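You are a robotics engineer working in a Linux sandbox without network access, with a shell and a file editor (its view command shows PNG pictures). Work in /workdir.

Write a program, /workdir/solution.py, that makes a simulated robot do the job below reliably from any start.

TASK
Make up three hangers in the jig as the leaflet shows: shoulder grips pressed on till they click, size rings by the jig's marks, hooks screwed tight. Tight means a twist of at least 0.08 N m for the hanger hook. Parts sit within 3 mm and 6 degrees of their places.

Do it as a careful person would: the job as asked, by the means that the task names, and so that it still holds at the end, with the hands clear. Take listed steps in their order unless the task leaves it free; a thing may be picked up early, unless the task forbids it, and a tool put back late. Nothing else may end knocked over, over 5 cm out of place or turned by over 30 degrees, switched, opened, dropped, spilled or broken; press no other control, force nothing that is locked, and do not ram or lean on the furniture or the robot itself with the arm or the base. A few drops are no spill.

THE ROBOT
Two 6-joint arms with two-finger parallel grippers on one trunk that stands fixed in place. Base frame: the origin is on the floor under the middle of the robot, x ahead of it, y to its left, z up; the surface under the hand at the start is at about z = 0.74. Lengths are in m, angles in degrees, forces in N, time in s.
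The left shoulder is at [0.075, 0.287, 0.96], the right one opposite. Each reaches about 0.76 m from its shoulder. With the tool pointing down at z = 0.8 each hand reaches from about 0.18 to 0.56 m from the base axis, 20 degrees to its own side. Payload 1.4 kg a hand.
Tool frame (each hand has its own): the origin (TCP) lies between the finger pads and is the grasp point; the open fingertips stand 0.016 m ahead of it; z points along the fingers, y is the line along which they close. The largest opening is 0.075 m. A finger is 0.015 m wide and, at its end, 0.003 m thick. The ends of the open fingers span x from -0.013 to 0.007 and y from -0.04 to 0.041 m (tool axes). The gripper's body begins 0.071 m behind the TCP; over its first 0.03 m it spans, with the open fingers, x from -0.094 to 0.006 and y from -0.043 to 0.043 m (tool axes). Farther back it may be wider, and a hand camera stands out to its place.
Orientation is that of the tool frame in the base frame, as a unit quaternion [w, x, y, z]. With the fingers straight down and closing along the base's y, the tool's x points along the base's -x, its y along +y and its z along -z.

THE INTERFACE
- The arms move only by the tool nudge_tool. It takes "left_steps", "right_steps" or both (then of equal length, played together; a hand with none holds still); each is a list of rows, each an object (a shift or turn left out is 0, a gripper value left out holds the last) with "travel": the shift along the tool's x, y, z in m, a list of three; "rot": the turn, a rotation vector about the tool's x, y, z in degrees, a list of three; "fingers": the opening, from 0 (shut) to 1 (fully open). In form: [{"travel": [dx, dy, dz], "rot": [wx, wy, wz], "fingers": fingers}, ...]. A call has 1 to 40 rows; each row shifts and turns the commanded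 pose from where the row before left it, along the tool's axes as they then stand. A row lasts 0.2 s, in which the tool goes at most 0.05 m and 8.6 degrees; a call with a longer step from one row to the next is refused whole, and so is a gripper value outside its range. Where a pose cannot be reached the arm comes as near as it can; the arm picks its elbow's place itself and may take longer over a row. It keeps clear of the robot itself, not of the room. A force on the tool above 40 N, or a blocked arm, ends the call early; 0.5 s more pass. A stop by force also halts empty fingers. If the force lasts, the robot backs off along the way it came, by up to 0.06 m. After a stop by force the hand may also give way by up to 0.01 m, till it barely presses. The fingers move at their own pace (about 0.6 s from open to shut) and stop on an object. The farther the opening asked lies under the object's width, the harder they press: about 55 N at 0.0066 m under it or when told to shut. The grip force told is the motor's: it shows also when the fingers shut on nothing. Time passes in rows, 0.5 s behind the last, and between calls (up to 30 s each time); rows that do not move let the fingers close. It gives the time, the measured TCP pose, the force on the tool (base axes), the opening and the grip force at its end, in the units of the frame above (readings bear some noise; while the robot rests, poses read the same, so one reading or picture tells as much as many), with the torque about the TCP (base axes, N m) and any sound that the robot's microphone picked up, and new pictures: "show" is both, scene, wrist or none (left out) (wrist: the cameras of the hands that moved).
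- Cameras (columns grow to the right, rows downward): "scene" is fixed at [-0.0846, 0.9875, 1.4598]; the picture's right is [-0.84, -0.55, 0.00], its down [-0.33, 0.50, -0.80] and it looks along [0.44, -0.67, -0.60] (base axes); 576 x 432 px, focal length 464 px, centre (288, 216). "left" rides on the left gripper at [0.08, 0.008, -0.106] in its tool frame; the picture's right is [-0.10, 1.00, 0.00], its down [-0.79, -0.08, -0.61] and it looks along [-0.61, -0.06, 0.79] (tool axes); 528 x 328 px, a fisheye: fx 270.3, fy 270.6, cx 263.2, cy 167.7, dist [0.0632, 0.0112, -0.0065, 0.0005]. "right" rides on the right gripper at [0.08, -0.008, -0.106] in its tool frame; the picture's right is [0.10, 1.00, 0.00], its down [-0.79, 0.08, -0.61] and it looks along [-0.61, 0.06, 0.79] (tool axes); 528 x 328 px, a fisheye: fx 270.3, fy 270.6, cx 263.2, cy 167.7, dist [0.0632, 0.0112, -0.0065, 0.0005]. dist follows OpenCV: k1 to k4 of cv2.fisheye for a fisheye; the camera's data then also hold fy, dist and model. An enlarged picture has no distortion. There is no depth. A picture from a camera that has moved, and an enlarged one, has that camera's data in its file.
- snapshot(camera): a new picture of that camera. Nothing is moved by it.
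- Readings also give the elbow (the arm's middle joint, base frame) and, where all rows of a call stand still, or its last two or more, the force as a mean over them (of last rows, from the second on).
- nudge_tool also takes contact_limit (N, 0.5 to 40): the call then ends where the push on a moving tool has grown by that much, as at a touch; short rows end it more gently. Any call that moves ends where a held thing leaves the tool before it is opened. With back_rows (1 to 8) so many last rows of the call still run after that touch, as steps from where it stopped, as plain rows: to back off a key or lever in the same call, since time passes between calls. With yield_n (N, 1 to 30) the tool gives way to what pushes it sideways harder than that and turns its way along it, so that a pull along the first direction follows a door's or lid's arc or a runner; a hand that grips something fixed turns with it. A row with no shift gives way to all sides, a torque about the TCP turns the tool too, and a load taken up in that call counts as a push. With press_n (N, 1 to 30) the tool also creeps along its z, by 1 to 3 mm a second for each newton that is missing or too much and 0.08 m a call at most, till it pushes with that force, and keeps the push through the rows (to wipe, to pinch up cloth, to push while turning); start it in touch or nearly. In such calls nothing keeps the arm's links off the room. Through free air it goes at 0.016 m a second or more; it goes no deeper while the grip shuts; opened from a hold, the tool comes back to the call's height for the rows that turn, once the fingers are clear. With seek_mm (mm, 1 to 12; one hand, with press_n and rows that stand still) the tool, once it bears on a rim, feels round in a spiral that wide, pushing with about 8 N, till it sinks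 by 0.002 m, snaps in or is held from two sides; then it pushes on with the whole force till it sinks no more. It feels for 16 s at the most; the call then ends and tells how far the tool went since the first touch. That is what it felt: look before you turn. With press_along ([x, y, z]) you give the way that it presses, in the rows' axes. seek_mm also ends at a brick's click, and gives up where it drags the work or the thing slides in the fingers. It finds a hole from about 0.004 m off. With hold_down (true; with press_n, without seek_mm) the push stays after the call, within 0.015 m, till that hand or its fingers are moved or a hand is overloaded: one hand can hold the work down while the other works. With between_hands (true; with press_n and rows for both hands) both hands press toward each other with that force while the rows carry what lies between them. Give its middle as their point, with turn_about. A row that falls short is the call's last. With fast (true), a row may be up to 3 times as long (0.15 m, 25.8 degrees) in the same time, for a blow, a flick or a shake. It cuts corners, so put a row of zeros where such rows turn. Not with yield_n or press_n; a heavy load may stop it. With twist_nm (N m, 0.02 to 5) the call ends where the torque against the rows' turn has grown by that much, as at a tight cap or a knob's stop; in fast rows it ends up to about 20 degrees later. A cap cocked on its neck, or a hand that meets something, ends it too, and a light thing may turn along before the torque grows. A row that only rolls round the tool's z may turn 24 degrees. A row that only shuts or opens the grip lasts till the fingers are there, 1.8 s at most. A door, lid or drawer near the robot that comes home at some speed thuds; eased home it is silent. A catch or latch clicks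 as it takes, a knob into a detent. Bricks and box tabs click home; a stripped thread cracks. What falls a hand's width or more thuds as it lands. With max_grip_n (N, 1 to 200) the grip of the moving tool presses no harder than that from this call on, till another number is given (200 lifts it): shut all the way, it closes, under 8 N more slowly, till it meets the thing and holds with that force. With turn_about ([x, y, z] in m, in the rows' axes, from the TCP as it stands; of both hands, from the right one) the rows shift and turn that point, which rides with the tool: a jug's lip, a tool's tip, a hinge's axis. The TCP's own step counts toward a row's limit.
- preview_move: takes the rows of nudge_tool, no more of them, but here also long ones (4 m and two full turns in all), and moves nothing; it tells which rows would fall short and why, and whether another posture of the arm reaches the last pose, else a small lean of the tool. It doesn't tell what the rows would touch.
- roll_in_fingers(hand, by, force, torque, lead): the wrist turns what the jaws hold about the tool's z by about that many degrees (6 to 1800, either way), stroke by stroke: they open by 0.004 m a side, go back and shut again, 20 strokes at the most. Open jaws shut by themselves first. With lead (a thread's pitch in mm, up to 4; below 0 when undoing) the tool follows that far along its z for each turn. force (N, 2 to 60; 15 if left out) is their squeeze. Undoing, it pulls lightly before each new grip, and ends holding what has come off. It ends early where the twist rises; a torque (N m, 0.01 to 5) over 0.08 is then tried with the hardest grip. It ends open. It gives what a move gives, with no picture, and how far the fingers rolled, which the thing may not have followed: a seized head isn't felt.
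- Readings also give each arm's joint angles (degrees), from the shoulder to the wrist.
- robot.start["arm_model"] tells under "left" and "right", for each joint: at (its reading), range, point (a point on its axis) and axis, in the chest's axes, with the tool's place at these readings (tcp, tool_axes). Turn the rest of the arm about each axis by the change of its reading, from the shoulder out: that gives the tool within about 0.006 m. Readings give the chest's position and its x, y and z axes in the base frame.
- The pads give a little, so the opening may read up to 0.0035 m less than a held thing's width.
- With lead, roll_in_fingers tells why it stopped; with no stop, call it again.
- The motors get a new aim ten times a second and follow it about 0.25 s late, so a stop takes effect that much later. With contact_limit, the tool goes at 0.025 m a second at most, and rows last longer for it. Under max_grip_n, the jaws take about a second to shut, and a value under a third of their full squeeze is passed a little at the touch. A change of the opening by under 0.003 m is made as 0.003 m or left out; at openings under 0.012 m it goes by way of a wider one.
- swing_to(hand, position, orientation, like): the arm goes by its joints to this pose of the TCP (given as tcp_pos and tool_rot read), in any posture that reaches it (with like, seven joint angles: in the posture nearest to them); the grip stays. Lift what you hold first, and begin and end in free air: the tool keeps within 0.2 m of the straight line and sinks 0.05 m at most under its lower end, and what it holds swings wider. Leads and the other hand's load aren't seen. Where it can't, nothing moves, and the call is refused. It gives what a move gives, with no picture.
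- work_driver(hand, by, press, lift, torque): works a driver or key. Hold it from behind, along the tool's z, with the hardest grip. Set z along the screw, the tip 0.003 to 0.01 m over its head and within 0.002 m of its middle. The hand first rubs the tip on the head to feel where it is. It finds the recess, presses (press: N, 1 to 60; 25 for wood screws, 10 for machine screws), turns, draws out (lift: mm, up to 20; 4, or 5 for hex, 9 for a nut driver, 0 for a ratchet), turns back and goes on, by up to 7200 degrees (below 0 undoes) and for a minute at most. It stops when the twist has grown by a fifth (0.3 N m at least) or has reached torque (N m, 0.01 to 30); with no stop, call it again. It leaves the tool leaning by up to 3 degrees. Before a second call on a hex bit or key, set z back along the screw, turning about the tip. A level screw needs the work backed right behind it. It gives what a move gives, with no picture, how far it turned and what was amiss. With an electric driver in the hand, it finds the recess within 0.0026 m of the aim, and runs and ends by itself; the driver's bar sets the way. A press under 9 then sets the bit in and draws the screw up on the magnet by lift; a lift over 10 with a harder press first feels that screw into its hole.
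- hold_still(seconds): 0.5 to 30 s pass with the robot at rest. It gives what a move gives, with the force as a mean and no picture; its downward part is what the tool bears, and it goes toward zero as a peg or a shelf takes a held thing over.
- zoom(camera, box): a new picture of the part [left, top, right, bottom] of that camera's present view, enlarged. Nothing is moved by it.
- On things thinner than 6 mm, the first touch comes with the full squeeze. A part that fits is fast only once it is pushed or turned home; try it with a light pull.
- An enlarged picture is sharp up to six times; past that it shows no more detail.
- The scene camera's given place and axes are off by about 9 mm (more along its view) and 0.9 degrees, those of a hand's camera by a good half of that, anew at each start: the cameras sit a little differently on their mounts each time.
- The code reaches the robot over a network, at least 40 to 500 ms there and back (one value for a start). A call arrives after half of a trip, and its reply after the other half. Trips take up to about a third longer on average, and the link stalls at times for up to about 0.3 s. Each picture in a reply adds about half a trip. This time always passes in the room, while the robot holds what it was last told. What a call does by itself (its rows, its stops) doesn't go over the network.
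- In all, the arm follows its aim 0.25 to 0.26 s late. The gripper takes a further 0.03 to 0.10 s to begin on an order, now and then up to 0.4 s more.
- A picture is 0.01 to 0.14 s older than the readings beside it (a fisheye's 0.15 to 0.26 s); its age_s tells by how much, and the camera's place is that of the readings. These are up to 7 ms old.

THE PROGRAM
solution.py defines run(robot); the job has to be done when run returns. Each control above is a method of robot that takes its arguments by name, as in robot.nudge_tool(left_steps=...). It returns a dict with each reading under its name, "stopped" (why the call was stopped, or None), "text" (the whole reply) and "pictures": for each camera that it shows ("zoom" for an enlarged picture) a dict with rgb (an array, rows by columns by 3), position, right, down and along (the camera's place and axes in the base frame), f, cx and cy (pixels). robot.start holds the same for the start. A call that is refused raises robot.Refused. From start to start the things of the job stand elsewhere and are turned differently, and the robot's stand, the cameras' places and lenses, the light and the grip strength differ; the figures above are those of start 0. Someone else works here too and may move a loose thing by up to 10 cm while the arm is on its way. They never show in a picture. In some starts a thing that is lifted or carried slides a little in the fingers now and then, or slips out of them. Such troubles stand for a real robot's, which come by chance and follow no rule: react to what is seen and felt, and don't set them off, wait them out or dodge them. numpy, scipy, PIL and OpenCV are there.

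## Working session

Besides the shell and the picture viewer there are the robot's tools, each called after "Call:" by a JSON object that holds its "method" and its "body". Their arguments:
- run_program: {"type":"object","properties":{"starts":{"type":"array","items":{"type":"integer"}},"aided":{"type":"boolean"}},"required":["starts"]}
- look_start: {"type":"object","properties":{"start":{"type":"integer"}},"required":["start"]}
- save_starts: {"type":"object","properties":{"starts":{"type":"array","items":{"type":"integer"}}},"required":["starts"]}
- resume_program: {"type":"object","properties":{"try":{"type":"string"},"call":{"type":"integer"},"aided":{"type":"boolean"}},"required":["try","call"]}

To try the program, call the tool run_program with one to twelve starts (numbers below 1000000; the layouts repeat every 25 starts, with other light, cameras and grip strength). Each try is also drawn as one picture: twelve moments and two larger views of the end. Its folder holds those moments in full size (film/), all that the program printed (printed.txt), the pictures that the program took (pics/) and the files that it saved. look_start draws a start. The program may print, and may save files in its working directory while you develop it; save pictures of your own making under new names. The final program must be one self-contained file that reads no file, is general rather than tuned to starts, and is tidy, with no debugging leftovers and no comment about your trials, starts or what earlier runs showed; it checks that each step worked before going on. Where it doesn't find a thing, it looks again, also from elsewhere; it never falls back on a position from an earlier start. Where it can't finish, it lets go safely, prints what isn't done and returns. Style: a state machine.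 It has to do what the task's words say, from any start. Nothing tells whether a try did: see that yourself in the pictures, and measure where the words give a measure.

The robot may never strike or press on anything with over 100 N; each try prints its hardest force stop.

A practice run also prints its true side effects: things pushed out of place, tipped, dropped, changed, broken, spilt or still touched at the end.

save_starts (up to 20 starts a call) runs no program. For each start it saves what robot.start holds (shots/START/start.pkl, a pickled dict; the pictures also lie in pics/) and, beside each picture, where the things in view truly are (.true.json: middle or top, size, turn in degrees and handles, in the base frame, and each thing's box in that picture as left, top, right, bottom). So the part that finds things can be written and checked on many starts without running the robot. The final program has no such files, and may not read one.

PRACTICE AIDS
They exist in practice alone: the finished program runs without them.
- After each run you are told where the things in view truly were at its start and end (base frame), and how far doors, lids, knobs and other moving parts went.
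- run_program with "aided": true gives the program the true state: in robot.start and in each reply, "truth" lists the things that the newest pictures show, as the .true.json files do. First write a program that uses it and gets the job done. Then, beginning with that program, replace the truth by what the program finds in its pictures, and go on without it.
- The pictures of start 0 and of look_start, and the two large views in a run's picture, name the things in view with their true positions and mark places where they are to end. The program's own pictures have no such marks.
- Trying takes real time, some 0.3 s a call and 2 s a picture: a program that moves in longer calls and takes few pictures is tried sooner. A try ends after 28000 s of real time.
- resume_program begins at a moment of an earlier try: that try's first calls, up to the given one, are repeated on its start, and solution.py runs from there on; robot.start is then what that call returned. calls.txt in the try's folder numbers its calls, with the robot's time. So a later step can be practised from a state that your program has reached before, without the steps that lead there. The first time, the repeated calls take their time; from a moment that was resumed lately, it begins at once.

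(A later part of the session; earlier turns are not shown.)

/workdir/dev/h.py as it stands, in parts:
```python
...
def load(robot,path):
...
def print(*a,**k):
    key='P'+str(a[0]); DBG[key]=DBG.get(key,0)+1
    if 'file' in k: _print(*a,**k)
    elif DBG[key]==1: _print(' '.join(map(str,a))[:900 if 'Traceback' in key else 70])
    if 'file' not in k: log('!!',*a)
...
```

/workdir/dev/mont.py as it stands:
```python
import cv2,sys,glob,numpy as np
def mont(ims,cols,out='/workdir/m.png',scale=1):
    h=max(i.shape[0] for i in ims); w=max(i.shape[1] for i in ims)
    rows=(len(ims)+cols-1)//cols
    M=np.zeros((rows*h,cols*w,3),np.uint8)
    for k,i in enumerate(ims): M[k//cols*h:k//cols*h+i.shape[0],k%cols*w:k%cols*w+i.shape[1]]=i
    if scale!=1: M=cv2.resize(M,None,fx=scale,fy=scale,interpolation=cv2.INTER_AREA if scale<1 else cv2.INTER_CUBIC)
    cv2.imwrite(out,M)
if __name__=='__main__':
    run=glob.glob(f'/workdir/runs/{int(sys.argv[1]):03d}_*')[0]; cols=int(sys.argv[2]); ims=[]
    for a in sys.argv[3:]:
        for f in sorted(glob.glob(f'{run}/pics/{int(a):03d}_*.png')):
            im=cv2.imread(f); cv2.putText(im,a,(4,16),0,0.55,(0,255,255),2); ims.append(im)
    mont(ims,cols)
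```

Call:
{"method": "run_program", "body": {"starts": [22,23,24,100,103,104,107,112,114,115,116,117], "aided": false}}

```text
start 22: the program ran to its end; ended at 2916 s after 1818 calls; force stops 0; side effects: none; picture: runs/050_start22/film.png
truly, at the start (base frame, m): hanger bar middle [0.425, 0.504, 0.746], turned 180.0 degrees; red size ring middle [0.417, -0.213, 0.747], turned -138.0 degrees; hanger bar middle [0.505, 0.634, 0.746], turned -171.0 degrees; green size ring middle [0.243, -0.242, 0.747], turned -149.0 degrees; hanger bar middle [0.412, -0.05, 0.746], turned 3.0 degrees; yellow size ring middle [0.347, -0.142, 0.747], turned -1.0 degrees; hanger hook middle [0.633, -0.181, 0.794], turned -57.0 degrees; shoulder grip middle [0.226, 0.362, 0.748], turned -3.0 degrees; shoulder grip middle [0.291, 0.368, 0.748], turned 165.0 degrees; hanger hook middle [0.574, -0.218, 0.794], turned -57.0 degrees; shoulder grip middle [0.27, 0.263, 0.748], turned -104.0 degrees; shoulder grip middle [0.295, 0.196, 0.748], turned 56.0 degrees; hanger hook middle [0.515, -0.256, 0.794], turned -57.0 degrees; shoulder grip middle [0.29, 0.067, 0.748], turned 13.0 degrees; shoulder grip middle [0.238, 0.079, 0.748], turned -143.0 degrees; hook holder middle [0.574, -0.218, 0.751], turned -57.0 degrees
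truly, at the end (base frame, m): hanger bar middle [0.515, 0.22, 0.819], turned 90.0 degrees; red size ring middle [0.515, 0.22, 0.851], turned -114.0 degrees; hanger bar middle [0.445, 0.219, 0.819], turned 90.0 degrees; green size ring middle [0.445, 0.22, 0.851], turned -97.0 degrees; hanger bar middle [0.375, 0.221, 0.819], turned -90.0 degrees; yellow size ring middle [0.376, 0.22, 0.851], turned 8.0 degrees; hanger hook middle [0.375, 0.22, 0.9], turned -88.0 degrees; shoulder grip middle [0.375, 0.065, 0.789], turned -90.0 degrees; shoulder grip middle [0.515, 0.064, 0.789], turned 90.0 degrees; hanger hook middle [0.515, 0.22, 0.9], turned -89.0 degrees; shoulder grip middle [0.445, 0.375, 0.789], turned -90.0 degrees; shoulder grip middle [0.445, 0.063, 0.789], turned -90.0 degrees; hanger hook middle [0.445, 0.219, 0.9], turned -88.0 degrees; shoulder grip middle [0.515, 0.376, 0.789], turned 90.0 degrees; shoulder grip middle [0.375, 0.377, 0.789], turned -91.0 degrees
PICK: the fingers did not get the bar
DELIVER: the jig is not to be seen
All three hangers are made up.

start 23: the program ran to its end; ended at 1897 s after 971 calls; force stops 0; side effects: none; picture: runs/050_start23/film.png
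truly, at the start (base frame, m): hanger bar middle [0.386, 0.494, 0.746], turned -179.0 degrees; red size ring middle [0.268, -0.211, 0.747], turned 153.0 degrees; hanger bar middle [0.37, 0.615, 0.746], turned -179.0 degrees; green size ring middle [0.207, -0.157, 0.747], turned 101.0 degrees; hanger bar middle [0.37, -0.056, 0.746], turned 1.0 degrees; yellow size ring middle [0.386, -0.295, 0.747], turned 69.0 degrees; hanger hook middle [0.616, -0.216, 0.794], turned -101.0 degrees; shoulder grip middle [0.206, 0.3, 0.748], turned -173.0 degrees; shoulder grip middle [0.25, 0.362, 0.748], turned -74.0 degrees; hanger hook middle [0.548, -0.203, 0.794], turned -101.0 degrees; shoulder grip middle [0.238, 0.246, 0.748], turned 62.0 degrees; shoulder grip middle [0.21, 0.165, 0.748], turned 153.0 degrees; hanger hook middle [0.479, -0.19, 0.794], turned -101.0 degrees; shoulder grip middle [0.264, 0.155, 0.748], turned 88.0 degrees; shoulder grip middle [0.226, 0.103, 0.748], turned 84.0 degrees; hook holder middle [0.548, -0.203, 0.751], turned -101.0 degrees
truly, at the end (base frame, m): hanger bar middle [0.465, 0.22, 0.819], turned 90.0 degrees; red size ring middle [0.268, -0.211, 0.747], turned 153.0 degrees; hanger bar middle [0.325, 0.219, 0.819], turned 90.0 degrees; hanger bar middle [0.395, 0.22, 0.819], turned 90.0 degrees; yellow size ring middle [0.386, -0.295, 0.747], turned 69.0 degrees; hanger hook middle [0.616, -0.216, 0.794], turned -101.0 degrees; shoulder grip middle [0.206, 0.3, 0.748], turned -173.0 degrees; shoulder grip middle [0.465, 0.064, 0.789], turned 90.0 degrees; hanger hook middle [0.548, -0.203, 0.794], turned -101.0 degrees; shoulder grip middle [0.395, 0.064, 0.789], turned 90.0 degrees; shoulder grip middle [0.325, 0.375, 0.789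], turned 90.0 degrees; hanger hook middle [0.479, -0.19, 0.794], turned -101.0 degrees; shoulder grip middle [0.395, 0.376, 0.789], turned 90.0 degrees; shoulder grip middle [0.465, 0.376, 0.789], turned -90.0 degrees; scrap tray middle [0.37, -0.62, 0.755], turned -90.0 degrees
PICK: the bar slipped out of the fingers
DELIVER: the bar is not to be seen at its spot
PICK: the left arm did not arrive
CHOOSE: no arm can bring a grip to its place
CHOOSE: no arm can bring a grip to its place
CHOOSE: no arm can bring a grip to its place
CHOOSE: no arm can bring a grip to its place
CHOOSE: no arm can bring a grip to its place
CHOOSE: no arm can bring a grip to its place
CHOOSE: no arm can bring a grip to its place
CHOOSE: no arm can bring a grip to its place
PICK: the left arm did not arrive
CHOOSE: no arm can bring a grip to its place
CHOOSE: no arm can bring a grip to its place
PICK: the left arm did not arrive
CHOOSE: no arm can bring a grip to its place
CHOOSE: no arm can bring a grip to its place
PICK: the left arm did not arrive
CHOOSE: no arm can bring a grip to its place
CHOOSE: no arm can bring a grip to its place
Not done: the right grip of the near hanger, the ring of the far hanger, the ring of the middle hanger, the ring of the near hanger, the hook of the far hanger, the hook of the middle hanger, the hook of the near hanger

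start 24: the program ran to its end; ended at 2552 s after 1646 calls; force stops 0; side effects: none; picture: runs/050_start24/film.png
truly, at the start (base frame, m): hanger bar middle [0.426, 0.489, 0.746], turned -176.0 degrees; red size ring middle [0.237, -0.187, 0.747], turned -107.0 degrees; hanger bar middle [0.53, 0.638, 0.746], turned -177.0 degrees; green size ring middle [0.387, -0.173, 0.747], turned 6.0 degrees; hanger bar middle [0.499, -0.076, 0.746], turned -1.0 degrees; yellow size ring middle [0.487, -0.311, 0.747], turned -14.0 degrees; hanger hook middle [0.583, -0.206, 0.794], turned -85.0 degrees; shoulder grip middle [0.249, 0.356, 0.748], turned 154.0 degrees; shoulder grip middle [0.283, 0.302, 0.748], turned 48.0 degrees; hanger hook middle [0.513, -0.212, 0.794], turned -85.0 degrees; shoulder grip middle [0.305, 0.233, 0.748], turned 156.0 degrees; shoulder grip middle [0.224, 0.253, 0.748], turned -53.0 degrees; hanger hook middle [0.443, -0.218, 0.794], turned -85.0 degrees; shoulder grip middle [0.297, 0.139, 0.748], turned -158.0 degrees; shoulder grip middle [0.241, 0.076, 0.748], turned -123.0 degrees; hook holder middle [0.513, -0.212, 0.751], turned -85.0 degrees
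truly, at the end (base frame, m): hanger bar middle [0.515, 0.22, 0.819], turned 90.0 degrees; red size ring middle [0.515, 0.22, 0.851], turned -22.0 degrees; hanger bar middle [0.445, 0.22, 0.819], turned 90.0 degrees; green size ring middle [0.445, 0.22, 0.851], turned 14.0 degrees; hanger bar middle [0.375, 0.221, 0.819], turned 90.0 degrees; yellow size ring middle [0.376, 0.221, 0.851], turned 4.0 degrees; hanger hook middle [0.445, 0.22, 0.9], turned -88.0 degrees; shoulder grip middle [0.376, 0.377, 0.789], turned -90.0 degrees; shoulder grip middle [0.446, 0.376, 0.789], turned 90.0 degrees; hanger hook middle [0.515, 0.22, 0.9], turned -92.0 degrees; shoulder grip middle [0.514, 0.064, 0.789], turned 90.0 degrees; hanger hook middle [0.375, 0.22, 0.9], turned -89.0 degrees; shoulder grip middle [0.516, 0.376, 0.789], turned -90.0 degrees; shoulder grip middle [0.445, 0.064, 0.789], turned -90.0 degrees
All three hangers are made up.

start 100: the program ran to its end; ended at 3285 s after 1700 calls; force stops 0; side effects: none; picture: runs/050_start100/film.png
truly, at the start (base frame, m): hanger bar middle [0.416, 0.489, 0.746], turned -177.0 degrees; red size ring middle [0.272, -0.26, 0.747], turned -74.0 degrees; hanger bar middle [0.413, 0.645, 0.746], turned 174.0 degrees; green size ring middle [0.3, -0.168, 0.747], turned 92.0 degrees; hanger bar middle [0.411, -0.052, 0.746], turned 3.0 degrees; yellow size ring middle [0.319, -0.21, 0.747], turned -114.0 degrees; hanger hook middle [0.57, -0.222, 0.794], turned -92.0 degrees; shoulder grip middle [0.246, 0.37, 0.748], turned -170.0 degrees; shoulder grip middle [0.263, 0.311, 0.748], turned 101.0 degrees; hanger hook middle [0.5, -0.22, 0.794], turned -92.0 degrees; shoulder grip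 middle [0.285, 0.253, 0.748], turned -109.0 degrees; shoulder grip middle [0.246, 0.145, 0.748], turned -146.0 degrees; hanger hook middle [0.43, -0.218, 0.794], turned -92.0 degrees; shoulder grip middle [0.312, 0.183, 0.748], turned 148.0 degrees; shoulder grip middle [0.256, 0.071, 0.748], turned -119.0 degrees; hook holder middle [0.5, -0.22, 0.751], turned -92.0 degrees
truly, at the end (base frame, m): hanger bar middle [0.515, 0.22, 0.819], turned 90.0 degrees; red size ring middle [0.515, 0.221, 0.851], turned -19.0 degrees; hanger bar middle [0.445, 0.22, 0.819], turned 90.0 degrees; green size ring middle [0.445, 0.221, 0.851], turned 84.0 degrees; hanger bar middle [0.375, 0.221, 0.819], turned 90.0 degrees; yellow size ring middle [0.375, 0.22, 0.851], turned -102.0 degrees; hanger hook middle [0.445, 0.22, 0.9], turned -87.0 degrees; shoulder grip middle [0.375, 0.377, 0.789], turned 90.0 degrees; shoulder grip middle [0.375, 0.065, 0.789], turned 90.0 degrees; hanger hook middle [0.515, 0.22, 0.9], turned -89.0 degrees; shoulder grip middle [0.515, 0.064, 0.789], turned 90.0 degrees; shoulder grip middle [0.445, 0.376, 0.789], turned -90.0 degrees; hanger hook middle [0.375, 0.221, 0.9], turned -89.0 degrees; shoulder grip middle [0.445, 0.064, 0.789], turned -90.0 degrees; shoulder grip middle [0.515, 0.376, 0.789], turned 90.0 degrees; scrap tray middle [0.42, -0.62, 0.755], turned -90.0 degrees
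All three hangers are made up.

start 103: the program ran to its end; ended at 2751 s after 1670 calls; force stops 0; side effects: none; picture: runs/050_start103/film.png
truly, at the start (base frame, m): hanger bar middle [0.418, 0.49, 0.746], turned 180.0 degrees; red size ring middle [0.32, -0.209, 0.747], turned -144.0 degrees; hanger bar middle [0.436, 0.64, 0.746], turned -175.0 degrees; green size ring middle [0.258, -0.267, 0.747], turned -145.0 degrees; hanger bar middle [0.42, -0.065, 0.746], turned -2.0 degrees; yellow size ring middle [0.323, -0.285, 0.747], turned 48.0 degrees; hanger hook middle [0.551, -0.2, 0.794], turned -59.0 degrees; shoulder grip middle [0.291, 0.334, 0.748], turned -32.0 degrees; shoulder grip middle [0.232, 0.361, 0.748], turned 133.0 degrees; hanger hook middle [0.491, -0.236, 0.794], turned -59.0 degrees; shoulder grip middle [0.268, 0.27, 0.748], turned -132.0 degrees; shoulder grip middle [0.219, 0.219, 0.748], turned -158.0 degrees; hanger hook middle [0.431, -0.272, 0.794], turned -59.0 degrees; shoulder grip middle [0.262, 0.116, 0.748], turned -118.0 degrees; shoulder grip middle [0.275, 0.022, 0.748], turned 176.0 degrees; hook holder middle [0.491, -0.236, 0.751], turned -59.0 degrees
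truly, at the end (base frame, m): hanger bar middle [0.515, 0.22, 0.819], turned 90.0 degrees; red size ring middle [0.516, 0.22, 0.851], turned -117.0 degrees; hanger bar middle [0.445, 0.22, 0.82], turned 90.0 degrees; green size ring middle [0.445, 0.22, 0.851], turned -119.0 degrees; hanger bar middle [0.375, 0.221, 0.819], turned 90.0 degrees; yellow size ring middle [0.375, 0.221, 0.851], turned 132.0 degrees; hanger hook middle [0.375, 0.22, 0.9], turned -90.0 degrees; shoulder grip middle [0.514, 0.064, 0.789], turned -90.0 degrees; shoulder grip middle [0.375, 0.377, 0.789], turned 90.0 degrees; hanger hook middle [0.515, 0.22, 0.9], turned -88.0 degrees; shoulder grip middle [0.446, 0.064, 0.789], turned 91.0 degrees; shoulder grip middle [0.375, 0.065, 0.789], turned 90.0 degrees; hanger hook middle [0.445, 0.22, 0.9], turned -88.0 degrees; shoulder grip middle [0.444, 0.376, 0.789], turned 91.0 degrees; shoulder grip middle [0.515, 0.376, 0.789], turned -90.0 degrees
All three hangers are made up.

start 104: the program ran to its end; ended at 3050 s after 1872 calls; force stops 0; side effects: none; picture: runs/050_start104/film.png
truly, at the start (base frame, m): hanger bar middle [0.425, 0.504, 0.746], turned 180.0 degrees; red size ring middle [0.27, -0.212, 0.747], turned -135.0 degrees; hanger bar middle [0.428, 0.632, 0.746], turned 174.0 degrees; green size ring middle [0.298, -0.275, 0.747], turned -67.0 degrees; hanger bar middle [0.434, -0.102, 0.746], turned 4.0 degrees; yellow size ring middle [0.338, -0.213, 0.747], turned 93.0 degrees; hanger hook middle [0.57, -0.212, 0.794], turned -88.0 degrees; shoulder grip middle [0.262, 0.408, 0.748], turned -65.0 degrees; shoulder grip middle [0.256, 0.353, 0.748], turned 132.0 degrees; hanger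 hook middle [0.5, -0.215, 0.794], turned -88.0 degrees; shoulder grip middle [0.267, 0.255, 0.748], turned -61.0 degrees; shoulder grip middle [0.245, 0.188, 0.748], turned -110.0 degrees; hanger hook middle [0.43, -0.218, 0.794], turned -88.0 degrees; shoulder grip middle [0.294, 0.166, 0.748], turned 108.0 degrees; shoulder grip middle [0.295, -0.003, 0.748], turned 132.0 degrees; hook holder middle [0.5, -0.215, 0.751], turned -88.0 degrees
truly, at the end (base frame, m): hanger bar middle [0.445, 0.22, 0.82], turned 90.0 degrees; red size ring middle [0.515, 0.22, 0.851], turned -119.0 degrees; hanger bar middle [0.515, 0.22, 0.819], turned 90.0 degrees; green size ring middle [0.445, 0.22, 0.851], turned -3.0 degrees; hanger bar middle [0.375, 0.221, 0.819], turned 90.0 degrees; yellow size ring middle [0.375, 0.22, 0.851], turned 95.0 degrees; hanger hook middle [0.444, 0.22, 0.9], turned -87.0 degrees; shoulder grip middle [0.374, 0.065, 0.789], turned 90.0 degrees; shoulder grip middle [0.376, 0.377, 0.789], turned -91.0 degrees; hanger hook middle [0.515, 0.22, 0.9], turned -88.0 degrees; shoulder grip middle [0.515, 0.064, 0.789], turned 90.0 degrees; shoulder grip middle [0.445, 0.064, 0.789], turned -90.0 degrees; hanger hook middle [0.375, 0.22, 0.9], turned -89.0 degrees; shoulder grip middle [0.446, 0.376, 0.789], turned -90.0 degrees; shoulder grip middle [0.516, 0.376, 0.789], turned -90.0 degrees
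DELIVER: the grip is not to be seen at its spot
All three hangers are made up.

start 107: the program ran to its end; ended at 2969 s after 1732 calls; force stops 0; side effects: none; picture: runs/050_start107/film.png
truly, at the start (base frame, m): hanger bar middle [0.425, 0.654, 0.746], turned 180.0 degrees; red size ring middle [0.313, -0.017, 0.747], turned -133.0 degrees; hanger bar middle [0.437, 0.78, 0.746], turned -179.0 degrees; green size ring middle [0.318, -0.103, 0.747], turned 131.0 degrees; hanger bar middle [0.416, 0.092, 0.746], turned 1.0 degrees; yellow size ring middle [0.388, -0.08, 0.747], turned -159.0 degrees; hanger hook middle [0.604, -0.016, 0.794], turned -90.0 degrees; shoulder grip middle [0.271, 0.477, 0.748], turned -1.0 degrees; shoulder grip middle [0.268, 0.542, 0.748], turned 107.0 degrees; hanger hook middle [0.534, -0.016, 0.794], turned -90.0 degrees; shoulder grip middle [0.295, 0.323, 0.748], turned -152.0 degrees; shoulder grip middle [0.229, 0.402, 0.748], turned 126.0 degrees; hanger hook middle [0.464, -0.015, 0.794], turned -90.0 degrees; shoulder grip middle [0.291, 0.39, 0.748], turned -139.0 degrees; shoulder grip middle [0.281, 0.249, 0.748], turned -81.0 degrees; scrap tray middle [0.42, -0.47, 0.755], turned -90.0 degrees
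truly, at the end (base frame, m): hanger bar middle [0.445, 0.37, 0.819], turned 90.0 degrees; red size ring middle [0.516, 0.369, 0.851], turned -149.0 degrees; hanger bar middle [0.375, 0.37, 0.819], turned 90.0 degrees; green size ring middle [0.446, 0.371, 0.851], turned -176.0 degrees; hanger bar middle [0.515, 0.37, 0.819], turned 90.0 degrees; yellow size ring middle [0.375, 0.37, 0.851], turned -174.0 degrees; hanger hook middle [0.375, 0.37, 0.9], turned -90.0 degrees; shoulder grip middle [0.516, 0.526, 0.789], turned -90.0 degrees; shoulder grip middle [0.515, 0.214, 0.789], turned 89.0 degrees; hanger hook middle [0.445, 0.37, 0.9], turned -88.0 degrees; shoulder grip middle [0.375, 0.214, 0.789], turned 91.0 degrees; shoulder grip middle [0.446, 0.214, 0.789], turned 91.0 degrees; hanger hook middle [0.515, 0.37, 0.9], turned -91.0 degrees; shoulder grip middle [0.375, 0.526, 0.789], turned -90.0 degrees; shoulder grip middle [0.445, 0.526, 0.789], turned 90.0 degrees; scrap tray middle [0.42, -0.47, 0.755], turned -90.0 degrees
PICK: the grip is not where it was
All three hangers are made up.

start 112: the program ran to its end; ended at 2711 s after 1752 calls; force stops 0; side effects: none; picture: runs/050_start112/film.png
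truly, at the start (base frame, m): hanger bar middle [0.475, 0.654, 0.746], turned 180.0 degrees; red size ring middle [0.451, -0.19, 0.747], turned 135.0 degrees; hanger bar middle [0.521, 0.786, 0.746], turned 170.0 degrees; green size ring middle [0.303, -0.023, 0.747], turned 118.0 degrees; hanger bar middle [0.475, 0.085, 0.746], turned 0.0 degrees; yellow size ring middle [0.438, -0.125, 0.747], turned -56.0 degrees; hanger hook middle [0.6, -0.019, 0.794], turned -90.0 degrees; shoulder grip middle [0.298, 0.573, 0.748], turned -154.0 degrees; shoulder grip middle [0.341, 0.475, 0.748], turned 168.0 degrees; hanger hook middle [0.53, -0.019, 0.794], turned -90.0 degrees; shoulder grip middle [0.286, 0.387, 0.748], turned -13.0 degrees; shoulder grip middle [0.35, 0.363, 0.748], turned 104.0 degrees; hanger hook middle [0.46, -0.02, 0.794], turned -90.0 degrees; shoulder grip middle [0.296, 0.317, 0.748], turned 71.0 degrees; shoulder grip middle [0.303, 0.193, 0.748], turned -11.0 degrees; hook holder middle [0.53, -0.019, 0.751], turned -90.0 degrees
truly, at the end (base frame, m): hanger bar middle [0.495, 0.37, 0.819], turned 90.0 degrees; red size ring middle [0.565, 0.37, 0.851], turned -163.0 degrees; hanger bar middle [0.425, 0.37, 0.819], turned 90.0 degrees; green size ring middle [0.495, 0.37, 0.851], turned 164.0 degrees; hanger bar middle [0.565, 0.37, 0.819], turned 90.0 degrees; yellow size ring middle [0.425, 0.37, 0.851], turned -42.0 degrees; hanger hook middle [0.425, 0.37, 0.9], turned -90.0 degrees; shoulder grip middle [0.565, 0.214, 0.789], turned 90.0 degrees; shoulder grip middle [0.566, 0.526, 0.789], turned 90.0 degrees; hanger hook middle [0.495, 0.37, 0.9], turned -90.0 degrees; shoulder grip middle [0.494, 0.214, 0.789], turned -90.0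 degrees; shoulder grip middle [0.424, 0.214, 0.789], turned -90.0 degrees; hanger hook middle [0.565, 0.37, 0.9], turned -92.0 degrees; shoulder grip middle [0.426, 0.526, 0.789], turned 90.0 degrees; shoulder grip middle [0.496, 0.526, 0.789], turned 90.0 degrees
All three hangers are made up.

start 114: the program ran to its end; ended at 3423 s after 1903 calls; force stops 0; side effects: none; picture: runs/050_start114/film.png
truly, at the start (base frame, m): hanger bar middle [0.429, 0.488, 0.746], turned -179.0 degrees; red size ring middle [0.288, -0.172, 0.747], turned 120.0 degrees; hanger bar middle [0.412, 0.624, 0.746], turned -174.0 degrees; green size ring middle [0.295, -0.26, 0.747], turned -156.0 degrees; hanger bar middle [0.432, -0.072, 0.746], turned 3.0 degrees; yellow size ring middle [0.378, -0.182, 0.747], turned -93.0 degrees; hanger hook middle [0.643, -0.229, 0.794], turned -97.0 degrees; shoulder grip middle [0.293, 0.294, 0.748], turned -23.0 degrees; shoulder grip middle [0.243, 0.238, 0.748], turned -19.0 degrees; hanger hook middle [0.573, -0.22, 0.794], turned -97.0 degrees; shoulder grip middle [0.316, 0.166, 0.748], turned -48.0 degrees; shoulder grip middle [0.252, 0.168, 0.748], turned -179.0 degrees; hanger hook middle [0.504, -0.212, 0.794], turned -97.0 degrees; shoulder grip middle [0.265, 0.09, 0.748], turned -2.0 degrees; shoulder grip middle [0.257, 0.025, 0.748], turned -38.0 degrees; hook holder middle [0.573, -0.22, 0.751], turned -97.0 degrees
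truly, at the end (base frame, m): hanger bar middle [0.515, 0.22, 0.819], turned 90.0 degrees; red size ring middle [0.514, 0.22, 0.851], turned 157.0 degrees; hanger bar middle [0.445, 0.219, 0.819], turned 90.0 degrees; green size ring middle [0.445, 0.219, 0.851], turned -100.0 degrees; hanger bar middle [0.375, 0.219, 0.819], turned 90.0 degrees; yellow size ring middle [0.375, 0.22, 0.851], turned -79.0 degrees; hanger hook middle [0.375, 0.219, 0.9], turned -86.0 degrees; shoulder grip middle [0.444, 0.063, 0.789], turned -90.0 degrees; shoulder grip middle [0.375, 0.375, 0.789], turned -90.0 degrees; hanger hook middle [0.515, 0.22, 0.9], turned -88.0 degrees; shoulder grip middle [0.375, 0.063, 0.789], turned -90.0 degrees; shoulder grip middle [0.446, 0.375, 0.789], turned -91.0 degrees; hanger hook middle [0.445, 0.219, 0.9], turned -90.0 degrees; shoulder grip middle [0.515, 0.064, 0.789], turned 89.0 degrees; shoulder grip middle [0.515, 0.376, 0.789], turned 90.0 degrees
DELIVER: the grip is not to be seen at its spot
FASTEN: the grip does not sit right in its spot
All three hangers are made up.

start 115: the program ran to its end; ended at 3369 s after 1797 calls; force stops 0; side effects: none; picture: runs/050_start115/film.png
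truly, at the start (base frame, m): hanger bar middle [0.496, 0.546, 0.746], turned -178.0 degrees; red size ring middle [0.46, -0.104, 0.747], turned -24.0 degrees; hanger bar middle [0.511, 0.679, 0.746], turned 174.0 degrees; green size ring middle [0.407, -0.194, 0.747], turned 108.0 degrees; hanger bar middle [0.528, -0.016, 0.746], turned -1.0 degrees; yellow size ring middle [0.379, -0.097, 0.747], turned -98.0 degrees; hanger hook middle [0.673, -0.153, 0.794], turned -104.0 degrees; shoulder grip middle [0.307, 0.408, 0.748], turned -92.0 degrees; shoulder grip middle [0.36, 0.424, 0.748], turned 78.0 degrees; hanger hook middle [0.605, -0.136, 0.794], turned -104.0 degrees; shoulder grip middle [0.341, 0.329, 0.748], turned -36.0 degrees; shoulder grip middle [0.292, 0.207, 0.748], turned -48.0 degrees; hanger hook middle [0.537, -0.119, 0.794], turned -104.0 degrees; shoulder grip middle [0.363, 0.251, 0.748], turned 132.0 degrees; shoulder grip middle [0.279, 0.108, 0.748], turned -37.0 degrees; scrap tray middle [0.47, -0.57, 0.755], turned -90.0 degrees
truly, at the end (base frame, m): hanger bar middle [0.495, 0.271, 0.819], turned 90.0 degrees; red size ring middle [0.565, 0.271, 0.851], turned 12.0 degrees; hanger bar middle [0.565, 0.271, 0.819], turned 90.0 degrees; green size ring middle [0.495, 0.271, 0.851], turned 128.0 degrees; hanger bar middle [0.425, 0.27, 0.819], turned 90.0 degrees; yellow size ring middle [0.425, 0.27, 0.851], turned -92.0 degrees; hanger hook middle [0.425, 0.27, 0.9], turned -89.0 degrees; shoulder grip middle [0.495, 0.427, 0.789], turned -90.0 degrees; shoulder grip middle [0.565, 0.427, 0.789], turned 90.0 degrees; hanger hook middle [0.495, 0.271, 0.9], turned -92.0 degrees; shoulder grip middle [0.565, 0.115, 0.789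], turned -90.0 degrees; shoulder grip middle [0.495, 0.115, 0.789], turned -90.0 degrees; hanger hook middle [0.565, 0.271, 0.9], turned -91.0 degrees; shoulder grip middle [0.424, 0.114, 0.789], turned 90.0 degrees; shoulder grip middle [0.426, 0.426, 0.789], turned 89.0 degrees
PICK: the grip is not where it was
All three hangers are made up.

start 116: the program ran to its end; ended at 4076 s after 2163 calls; force stops 0; side effects: none; picture: runs/050_start116/film.png
truly, at the start (base frame, m): hanger bar middle [0.425, 0.554, 0.746], turned 180.0 degrees; red size ring middle [0.288, -0.205, 0.747], turned -79.0 degrees; hanger bar middle [0.435, 0.695, 0.746], turned -169.0 degrees; green size ring middle [0.298, -0.137, 0.747], turned -30.0 degrees; hanger bar middle [0.487, -0.038, 0.746], turned 0.0 degrees; yellow size ring middle [0.366, -0.149, 0.747], turned 75.0 degrees; hanger hook middle [0.6, -0.174, 0.794], turned -91.0 degrees; shoulder grip middle [0.293, 0.349, 0.748], turned -44.0 degrees; shoulder grip middle [0.288, 0.442, 0.748], turned 71.0 degrees; hanger hook middle [0.53, -0.173, 0.794], turned -91.0 degrees; shoulder grip middle [0.267, 0.29, 0.748], turned -17.0 degrees; shoulder grip middle [0.293, 0.128, 0.748], turned -89.0 degrees; hanger hook middle [0.46, -0.172, 0.794], turned -91.0 degrees; shoulder grip middle [0.299, 0.196, 0.748], turned -111.0 degrees; shoulder grip middle [0.25, 0.074, 0.748], turned 118.0 degrees; hook holder middle [0.53, -0.173, 0.751], turned -91.0 degrees
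truly, at the end (base frame, m): hanger bar middle [0.445, 0.27, 0.819], turned 90.0 degrees; red size ring middle [0.515, 0.27, 0.851], turned -59.0 degrees; hanger bar middle [0.375, 0.269, 0.819], turned 90.0 degrees; green size ring middle [0.445, 0.271, 0.851], turned 0.0 degrees; hanger bar middle [0.515, 0.269, 0.819], turned -90.0 degrees; yellow size ring middle [0.375, 0.269, 0.851], turned 68.0 degrees; hanger hook middle [0.375, 0.269, 0.9], turned -89.0 degrees; shoulder grip middle [0.374, 0.113, 0.789], turned -90.0 degrees; shoulder grip middle [0.444, 0.114, 0.789], turned -90.0 degrees; hanger hook middle [0.445, 0.27, 0.9], turned -88.0 degrees; shoulder grip middle [0.515, 0.113, 0.789], turned -90.0 degrees; shoulder grip middle [0.515, 0.425, 0.789], turned -90.0 degrees; hanger hook middle [0.515, 0.269, 0.9], turned -90.0 degrees; shoulder grip middle [0.375, 0.425, 0.789], turned 90.0 degrees; shoulder grip middle [0.446, 0.426, 0.789], turned -90.0 degrees; scrap tray middle [0.42, -0.57, 0.755], turned -90.0 degrees
All three hangers are made up.

start 117: the program ran to its end; ended at 3328 s after 1898 calls; force stops 0; side effects: none; picture: runs/050_start117/film.png
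truly, at the start (base frame, m): hanger bar middle [0.425, 0.504, 0.746], turned 180.0 degrees; red size ring middle [0.331, -0.249, 0.747], turned 164.0 degrees; hanger bar middle [0.414, 0.653, 0.746], turned -171.0 degrees; green size ring middle [0.276, -0.183, 0.747], turned -156.0 degrees; hanger bar middle [0.449, -0.082, 0.746], turned -3.0 degrees; yellow size ring middle [0.377, -0.212, 0.747], turned -138.0 degrees; hanger hook middle [0.585, -0.213, 0.794], turned -102.0 degrees; shoulder grip middle [0.321, 0.4, 0.748], turned 140.0 degrees; shoulder grip middle [0.301, 0.325, 0.748], turned -75.0 degrees; hanger hook middle [0.517, -0.198, 0.794], turned -102.0 degrees; shoulder grip middle [0.234, 0.272, 0.748], turned -83.0 degrees; shoulder grip middle [0.302, 0.217, 0.748], turned -155.0 degrees; hanger hook middle [0.448, -0.184, 0.794], turned -102.0 degrees; shoulder grip middle [0.304, 0.144, 0.748], turned 7.0 degrees; shoulder grip middle [0.273, 0.044, 0.748], turned 63.0 degrees; hook holder middle [0.517, -0.198, 0.751], turned -102.0 degrees
truly, at the end (base frame, m): hanger bar middle [0.515, 0.22, 0.819], turned 90.0 degrees; red size ring middle [0.515, 0.221, 0.851], turned -141.0 degrees; hanger bar middle [0.445, 0.219, 0.82], turned 90.0 degrees; green size ring middle [0.445, 0.219, 0.851], turned -117.0 degrees; hanger bar middle [0.375, 0.221, 0.819], turned 90.0 degrees; yellow size ring middle [0.376, 0.22, 0.851], turned -121.0 degrees; hanger hook middle [0.375, 0.22, 0.9], turned -91.0 degrees; shoulder grip middle [0.375, 0.065, 0.789], turned 89.0 degrees; shoulder grip middle [0.444, 0.063, 0.789], turned -90.0 degrees; hanger hook middle [0.515, 0.22, 0.9], turned -88.0 degrees; shoulder grip middle [0.376, 0.377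, 0.789], turned 90.0 degrees; shoulder grip middle [0.515, 0.376, 0.789], turned -90.0 degrees; hanger hook middle [0.445, 0.219, 0.9], turned -91.0 degrees; shoulder grip middle [0.515, 0.064, 0.789], turned 90.0 degrees; shoulder grip middle [0.446, 0.375, 0.789], turned -91.0 degrees
CHOOSE: no arm can bring a grip to its place
PICK: the ring is not where it was
All three hangers are made up.
```

View /workdir/runs/050_start23/film.png

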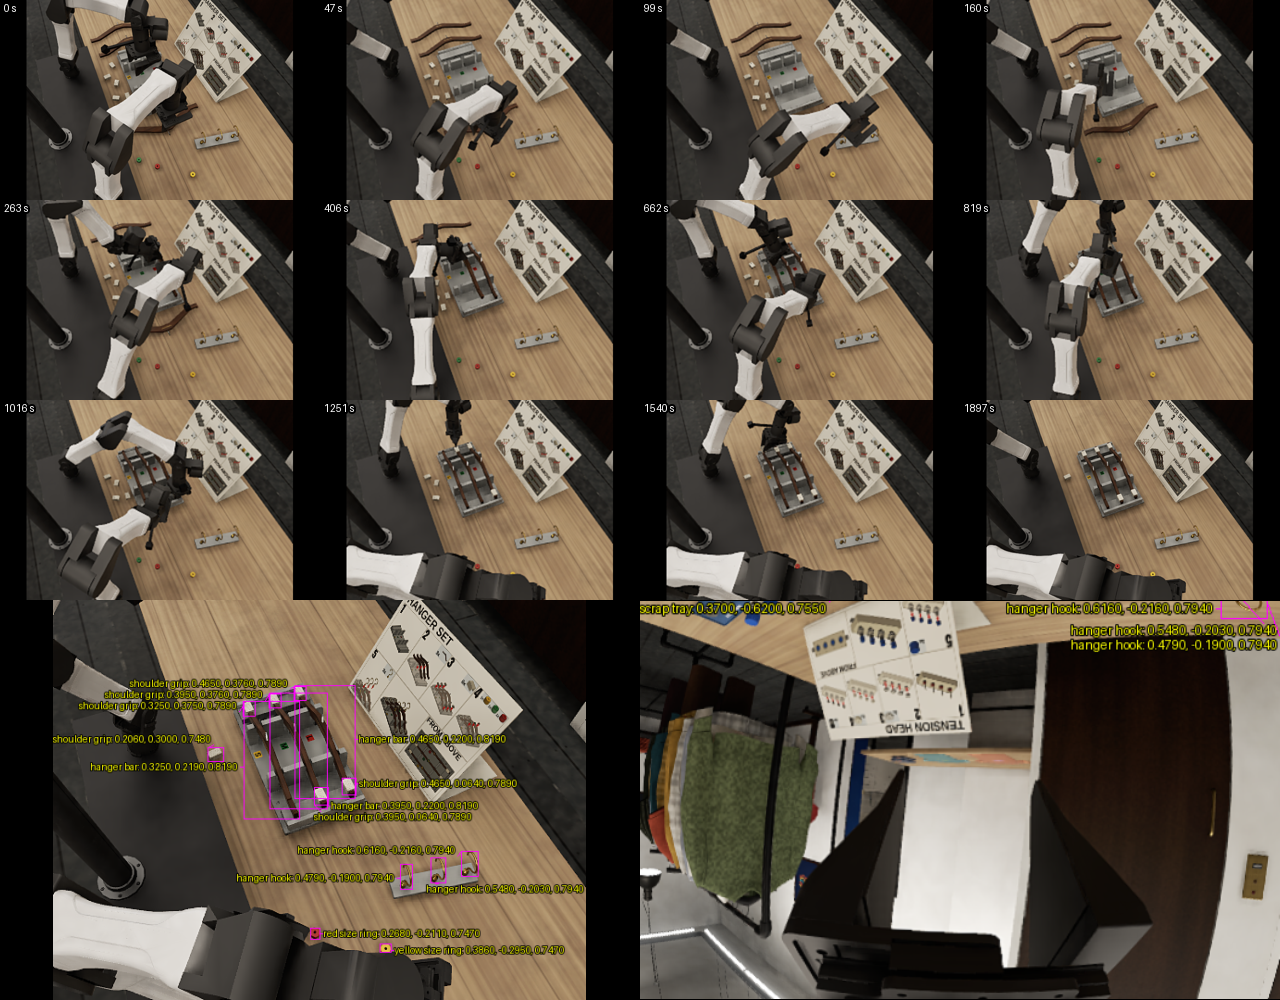

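```bash
cd /workdir; ls runs/050_start23 | head; ls runs/050_start23/pics | wc -l; cat dev/h.py; wc -l runs/050_start23/calls.txt
```

```text
calls.txt
film
film.png
pics
printed.txt
solution.py
606
# dev harness (never part of the final program)
import os,json,io,glob,traceback,re,resource
DBG={'n':0,'log':None,'t0':time.process_time(),'truth':None}
LAST=None; MESS=None; STOP=None; RESUME=None; VERBOSE=False
def log(*a):
    if DBG['log'] is None: DBG['log']=open('log.txt','a')
    print(*a,file=DBG['log'],flush=True)
def fmt(v,d=1): return ' '.join(f'{x:.{d}f}' for x in v)
def off(a,b): return fmt(step_between(a,b)/MM_DEG)
def tilt_of(T): return f'{angle_between(T[:3,2],[0,0,-1]):.0f}'
class Stop(BaseException): pass
def PEEK(tag,a): pass
def NOTE(tag,*a):
    PEEK(tag,a)
    if tag=='call':
        arm,r=a
        if VERBOSE: log('   c',arm.robot.n,arm.hand[0],'aim',fmt(arm.aim),'| lag',fmt(arm.aim-np.delete(r[arm.hand+'_joint angles'],2)),'| F',fmt(r[arm.hand+'_force']),'|',[l for l in r['text'].split('\n') if not l.startswith(('clock','left','right','chest'))])
        if r.get('heard'): log('  HEARD',r['heard'],'call',arm.robot.n)
        odd=[l for l in r['text'].split('\n') if not l.startswith(('clock','left_','right_','chest')) and 'joints allow' not in l]
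        key=re.sub(r'[-\d.]+','#',' '.join(odd)); DBG[key]=DBG.get(key,0)+1
        if (DBG[key]<=1 and odd and odd!=['']) or (DBG[key]<12 and re.search('short|clear|slip|left the|not ',key)): log('  TEXT',arm.robot.n,' '.join(odd)[:300],'| q',fmt(arm.q,0))
        if r['stopped']: log('  STOPPED',r['stopped'],'call',arm.robot.n,'F',fmt(r[arm.hand+'_force']))
    elif tag=='fit':
        arm,thing,views,fit=a; ns=[]
        for view in views:
            DBG['n']+=1; n=DBG['n']; ns.append(n)
            im=view.rgb[:,:,::-1].copy()
            P=carry(fit.pose,thing.shape.outline(carry(inverse(fit.pose),view.pose[:3,3]))[0]); P=P[unhidden(view,P,())]
            uv=np.round(view.project(P)).astype(int); im[uv[:,1],uv[:,0]]=(0,255,0) if fit.good else (0,0,255)
            cv2.putText(im,f'{n} {thing.kind} {fit.support:.2f} {fit.share:.2f}',(4,16),0,.55,(0,255,255),2); cv2.imwrite(f'o{n:03d}.jpg',im,[1,92])
        d=step_between(thing.pose,fit.pose); d=np.r_[thing.pose[:3,:3]@d[:3],thing.pose[:3,:3]@d[3:]]/MM_DEG
        log(f'  o{",".join(map(str,ns))} c{arm.robot.n} {arm.hand[0]} {thing.kind}{"*" if thing is arm.load else ""} {fit.support:.2f}/{fit.count}/{fit.share:.2f}/{fit.surprise:.0f}{"" if fit.good else " BAD"} | {fmt(d)}')
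    elif tag=='state':
        job,state=a; DBG['job']=job; robot=job.cell.robot; extra=''
        if state is State.PICK:
            t=job.transfer; extra=f'{t.thing.kind} at {fmt(t.thing.pose[:2,3],3)} {t.arm.hand} w{t.grasp.width/MM:.0f} {"final" if t.final else "relay"} tilt {tilt_of(t.thing.pose@t.grasp.pose)}>{tilt_of(t.spot.pose@t.grasp.pose)}'
        log(f'{state.name} call {robot.n} cpu {time.process_time()-DBG["t0"]:.0f} [{job.place}] {extra}')
        if state in(State.CHOOSE,State.FASTEN,State.DELIVER): save(job,state,f'ck{robot.n}.pkl')
        if STOP and eval(STOP): raise Stop
        if MESS and state is State.CHOOSE and job.marks and 'messed' not in DBG and job.place and job.place.kind=='bar' and job.place.slot==2 and eval(MESS):
            DBG['messed']=1; mess(job)
    elif tag=='stud':
        eye,view,fit,stud=a; log(f'  stud {eye.hand[0]} {stud.support:.2f}/{stud.count}',fmt(step_between(fit.pose,stud.pose)[:2]/MM,2))
        im=cv2.resize(view.rgb[:,:,::-1],None,fx=3,fy=3,interpolation=cv2.INTER_CUBIC)
        for pose,col in ((fit.pose,(0,0,255)),(stud.pose,(0,255,0))):
            uv=np.round((view.project(carry(pose,STUD.edge_points(carry(inverse(pose),view.pose[:3,3]))))+.5)*3-.5).astype(int); uv=uv[((uv>0)&(uv<np.array(im.shape[1::-1]))).all(1)]; im[uv[:,1],uv[:,0]]=col
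        if len(uv):
            u,v=uv.mean(0).astype(int).clip(110); cv2.imwrite(f's{DBG["n"]:03d}.jpg',im[v-110:v+110,u-110:u+110],[1,92])
    elif tag=='crept': pass
    elif tag=='nudge':
        if VERBOSE: log('   want',fmt(a[2],2),'| got',fmt(a[0].q-a[1],2),'| stick',fmt(a[0].stickiness.ravel(),1))
    elif tag=='gripped': log('  gap',round(a[0].gap/MM,1),'off',fmt(a[2]/MM_DEG),'q',fmt(a[0].q,0))
    elif tag=='miss': log('  miss',fmt(a[0].landing_miss(a[1],a[2]),2),'q',fmt(a[0].q,0))
    elif tag=='lined': log('  lined',a[0],fmt(a[1],2))
    elif tag=='depth': log('  depth',off(a[1],a[0].pose))
    elif tag=='home': DBG['home']=a[1]; log('  depth',off(a[1],a[0].pose))
    elif tag=='press': log('  press',a[1],f'{abs(a[2]).max():.1f} lag {abs(a[0].aim-a[0].q).max():.1f}',fmt(carry(inverse(DBG['home'])@a[0].tool,a[3])/MM),'tilt',tilt_of(a[0].tool),a[0].heard)
    elif tag=='turned': log(f'  turned {a[1]:.0f} F{a[2]:.0f} gap {a[0].gap/MM:.1f} lag',fmt(a[0].aim-a[0].q))
    elif tag=='marks': log('  marks',{c:(len(p),round(np.median(p)/MM) if p else None) for c,p in a[0].items()})
    else: log(' ',tag,*a)
def mess(job):
    cell=job.cell; gone=[]
    def tip(thing,axis):
        goals=table_spots(cell,thing,[(resting(thing.shape,from_step(np.r_[0,0,0,axis*73*DEG])@thing.pose),0.0)],0.03)
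        c,t=plan_route(cell,thing,goals,[],[])
        log('MESS tip',thing.kind,c)
        if not t: return
        take(cell,t.arm,thing,t.grasp); put_down(cell,t.arm,spot_for_load(cell,t.arm,goals))
        log('MESS now',fmt(thing.pose[2,:3]),fmt(thing.middle,3))
    def drop(thing):
        goals=[s._replace(pose=raised(s.pose,0.02)) for s in table_spots(cell,thing,[(rx(20),0.0)],0.07)]
        c,t=plan_route(cell,thing,goals,[],[])
        log('MESS drop',thing.kind,c)
        if not t: return
        take(cell,t.arm,thing,t.grasp); cell.travel(t.arm,t.arm.joints(t.spot.pose@inverse(t.arm.hold))); let_go(t.arm); log('MESS at',fmt(thing.middle,3))
    grips=cell.of_kind('grip'); ring=cell.of_kind('ring')[0]; hook=cell.of_kind('hook')[1]
    for f,thing in [(lambda g:tip(g,g.pose[:3,1]),grips[0]),(lambda g:(tip(g,g.pose[:3,1]),tip(g,g.pose[:3,1])),grips[1]),(lambda g:tip(g,g.pose[:3,0]),grips[2]),(lambda g:tip(g,g.pose[:3,1]),ring),(drop,hook)]:
        try: f(thing)
        except Trouble as e: log('MESS trouble',e); job.recover()
        gone.append(thing)
    for thing in gone: job.forget(thing)
    log('MESS done')
def shared(robot): return {'robot':robot,'leaflet':LEAFLET,**{k:v.shape for k,v in KINDS.items()},**{k:v for k,v in globals().items() if isinstance(v,type) and k[0].isupper() and k not in('Rotation','ConvexHull')}}
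def save(job,state,name):
    ids={id(v):k for k,v in shared(job.cell.robot).items()}
    class P(pickle.Pickler):
        def persistent_id(s,o):
            if id(o) in ids: return ids[id(o)]
            if isinstance(o,View): return 'lens:'+[a.hand for a in job.cell.arms if a.lens is o][0]
        def reducer_override(s,o):
            if isinstance(o,(Transfer,Grasp,Spot)): return type(o),tuple(o)
            return NotImplemented
    with open(name,'wb') as f: P(f).dump((job,state.name,job.cell.robot.n))
    if not os.path.exists('lens.pkl'): pickle.dump({a.hand:vars(a.lens) for a in job.cell.arms},open('lens.pkl','wb'))
def load(robot,path):
    sh=shared(robot); lenses=pickle.load(open(os.path.dirname(path)+'/lens.pkl','rb'))
    class U(pickle.Unpickler):
        def persistent_load(s,k):
            if k.startswith('lens:'): v=View.__new__(View); vars(v).update(lenses[k[5:]]); return v
            return sh[k]
    out=U(open(path,'rb')).load(); cell=out[0].cell
    if not hasattr(cell,'furniture'):
        known=pickle.load(open('/workdir/dev/leaflets.pkl','rb')); s=int(path.split('_start')[1].split('/')[0])
        cell.furniture=[(LEAFLET,cell.jig.pose@known.get(s,shift(0.2)))] if cell.jig else []; cell.leaflet_scores=0
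    return out
class Counting:
    def __init__(s,robot,n=0): s.r,s.n,s.start,s.Refused=robot,n,robot.start,robot.Refused
    def __getattr__(s,name):
        def call(**k):
            if LAST and s.n>=LAST: raise Stop
            out=getattr(s.r,name)(**k); s.n+=1; return out
        return call
_print=print
def print(*a,**k):
    key='P'+str(a[0]); DBG[key]=DBG.get(key,0)+1
    if 'file' in k: _print(*a,**k)
    elif DBG[key]==1: _print(' '.join(map(str,a))[:900 if 'Traceback' in key else 70])
    if 'file' not in k: log('!!',*a)
def run(robot):
    robot=Counting(robot)
    if robot.start['clock']>1:
        job,name,robot.n=load(robot,RESUME); state=State[name]
    else: job,state=Job(robot),State.WAKE
    try: job.work(state)
    except Stop: pass
    except Exception: print(traceback.format_exc()[-900:])
    pickle.dump([(t.kind,t.colour,t.pose) for t in [job.cell.jig]+job.cell.things if t],open('things.pkl','wb'))
    print('calls',robot.n,'cpu',round(time.process_time()-DBG['t0']),'done',sum(p.done for p in job.places),'MB',resource.getrusage(0).ru_maxrss//1024)
971 runs/050_start23/calls.txt
```

```bash
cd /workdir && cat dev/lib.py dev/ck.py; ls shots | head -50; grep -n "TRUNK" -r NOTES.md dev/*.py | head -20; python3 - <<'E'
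import pickle,glob
s=pickle.load(open(sorted(glob.glob('shots/*/start.pkl'))[0],'rb')); print(s.keys()); print(s['arm_model']['left'])
E
```

```text
import glob,json,pickle,sys,time
_src=''.join(open(f).read() for f in sorted(glob.glob('/workdir/src/[a-y]_*.py')))
exec(compile(_src,'/workdir/dev/_all.py','exec')); open('/workdir/dev/_all.py','w').write(_src)
from mont import mont
np.set_printoptions(precision=2,suppress=True,linewidth=200)
def rundir(run,start='*'): return sorted(glob.glob(f'/workdir/runs/{run:03d}_start{start}'))[0]
def loadpic(run,n,kind='*',start='*'):
    f=sorted(glob.glob(f'{rundir(run,start)}/pics/{n:03d}_{kind}.png'))[0]
    p=json.load(open(f[:-4]+'.json')); p['rgb']=cv2.imread(f)[:,:,::-1].copy(); return p
def overlay(view,items,s=1,screens=(),im=None,col=(0,255,0)):
    if im is None: im=cv2.resize(view.rgb[:,:,::-1],None,fx=s,fy=s,interpolation=cv2.INTER_CUBIC)
    for shape,pose in items:
        P=carry(pose,shape.outline(carry(inverse(pose),view.pose[:3,3]))[0]); P=P[unhidden(view,P,screens)]
        uv=np.round((view.project(P)+.5)*s-.5).astype(int); im[uv[:,1],uv[:,0]]=col
    return im
def wire(view,corners,im,s=1,col=(0,200,255)):
    H=ConvexHull(corners)
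    for i,(tri,nb) in enumerate(zip(H.simplices,H.neighbors)):
        for k in range(3):
            if H.equations[i,:3]@H.equations[nb[k],:3]<0.999:
                a,b=corners[np.delete(tri,k)]; uv=(view.project(a+(b-a)*np.linspace(0,1,12)[:,None])+.5)*s-.5
                cv2.polylines(im,[np.round(uv.clip(-5000,5000)).astype(np.int32)],False,col,1)
    return im
from lib import *
import lib,os,time,pickle
exec(open('/workdir/dev/h.py').read().split('class Counting')[0],lib.__dict__); lib.NOTE=lambda *a:None
class R: n=0
def ck(run,start,call=None):
    d=rundir(run,start); calls=sorted(int(f.split('/ck')[-1][:-4]) for f in glob.glob(d+'/ck*.pkl'))
    call=calls[-1] if call is None else max(c for c in calls if c<=call)
    return lib.load(R(),f'{d}/ck{call}.pkl')[0]
0
1
10
11
2
3
4
5
6
7
8
9
dev/_all.py:1184:TRUNK = Shape([block(-200, 150, -480, 480, 780, 915), block(-20, 130, -380, 380, 915, 1010)])
dev/_all.py:1185:WAY_MARGIN, TRUNK_MARGIN = 22 * MM, 12 * MM
dev/_all.py:1234:        moving, obstacles = [(hand, links[-1])], self.obstacles((*ignore, arm.load)) + [(TRUNK, arm.model.base_error())]
dev/_all.py:1235:        rooms = [separation(hand, forward(q, arm.hand), TRUNK, shift(TRUNK_MARGIN), most)]
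dev/final_v9.py:1186:TRUNK = Shape([block(-200, 150, -480, 480, 780, 915), block(-20, 130, -380, 380, 915, 1010)])
dev/final_v9.py:1187:WAY_MARGIN, TRUNK_MARGIN = 22 * MM, 12 * MM
dev/final_v9.py:1236:        moving, obstacles = [(hand, links[-1])], self.obstacles((*ignore, arm.load)) + [(TRUNK, arm.model.base_error())]
dev/final_v9.py:1237:        rooms = [separation(hand, forward(q, arm.hand), TRUNK, shift(TRUNK_MARGIN), most)]
dev/t43.py:6:        print(s,h,q.round(),tool[:3,3].round(3),round(separation(hand_shape(36),tool,TRUNK,np.eye(4),.1)/MM), 'cam',carry(tool,[.1,0,-.11]).round(3))
dev/t43.py:7:q=np.array([40,21,133,18,91,17.]); tool=forward(q,'left'); print(tool[:3,3].round(3),separation(hand_shape(36),tool,TRUNK,np.eye(4),.1)/MM,carry(tool,[.1,0,-.11]).round(3))
dev/t91.py:4:    d=[TRUNK.distance(P[k:k+1],0.2) for k in range(len(P))]; k=np.argmin(d)
dict_keys(['stopped', 'text', 'clock', 'left_tcp_pos', 'left_tool_rot', 'left_force', 'left_ft_torque', 'left_finger_gap', 'left_grasp_force', 'left_joint angles', 'left_elbow', 'right_tcp_pos', 'right_tool_rot', 'right_force', 'right_ft_torque', 'right_finger_gap', 'right_grasp_force', 'right_joint angles', 'right_elbow', 'chest position', 'chest axes', 'pictures', 'arm_model'])
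{'at': [40.67, 9.38, 0.0, 87.85, 82.37, 89.34, 39.97], 'range': [[-148.0, 173.0], [-88.0, 118.0], [0.0, 0.0], [2.0, 175.0], [-88.0, 88.0], [2.0, 178.0], [-118.0, 118.0]], 'point': [[0.06, 0.3, -0.0409], [0.0752, 0.2869, 0.0], [0.0752, 0.2869, 0.0], [0.1078, 0.2589, 0.2605], [0.2979, 0.0956, 0.2892], [0.3283, 0.0695, 0.2154], [0.2982, 0.0948, 0.1799]], 'axis': [[0.0, 0.0, -1.0], [0.6517, 0.7585, 0.0], [0.0, 0.0, 0.0], [0.6517, 0.7585, 0.0], [0.6517, 0.7585, 0.0], [0.7585, -0.6516, 0.0069], [0.0022, 0.0133, 0.9999]], 'slides': [False, False, False, False, False, False, False], 'tcp': [0.2539, 0.0936, 0.049], 'tool_axes': [[-0.9999, 0.0123, 0.0021], [0.0122, 0.9998, -0.0133], [-0.0022, -0.0133, -0.9999]]}
```

Call:
{"method": "save_starts", "body": {"starts": [23]}}

```text
shots/23: start.pkl, pics/000_scene.true.json, pics/000_right.true.json, pics/000_left.true.json
```

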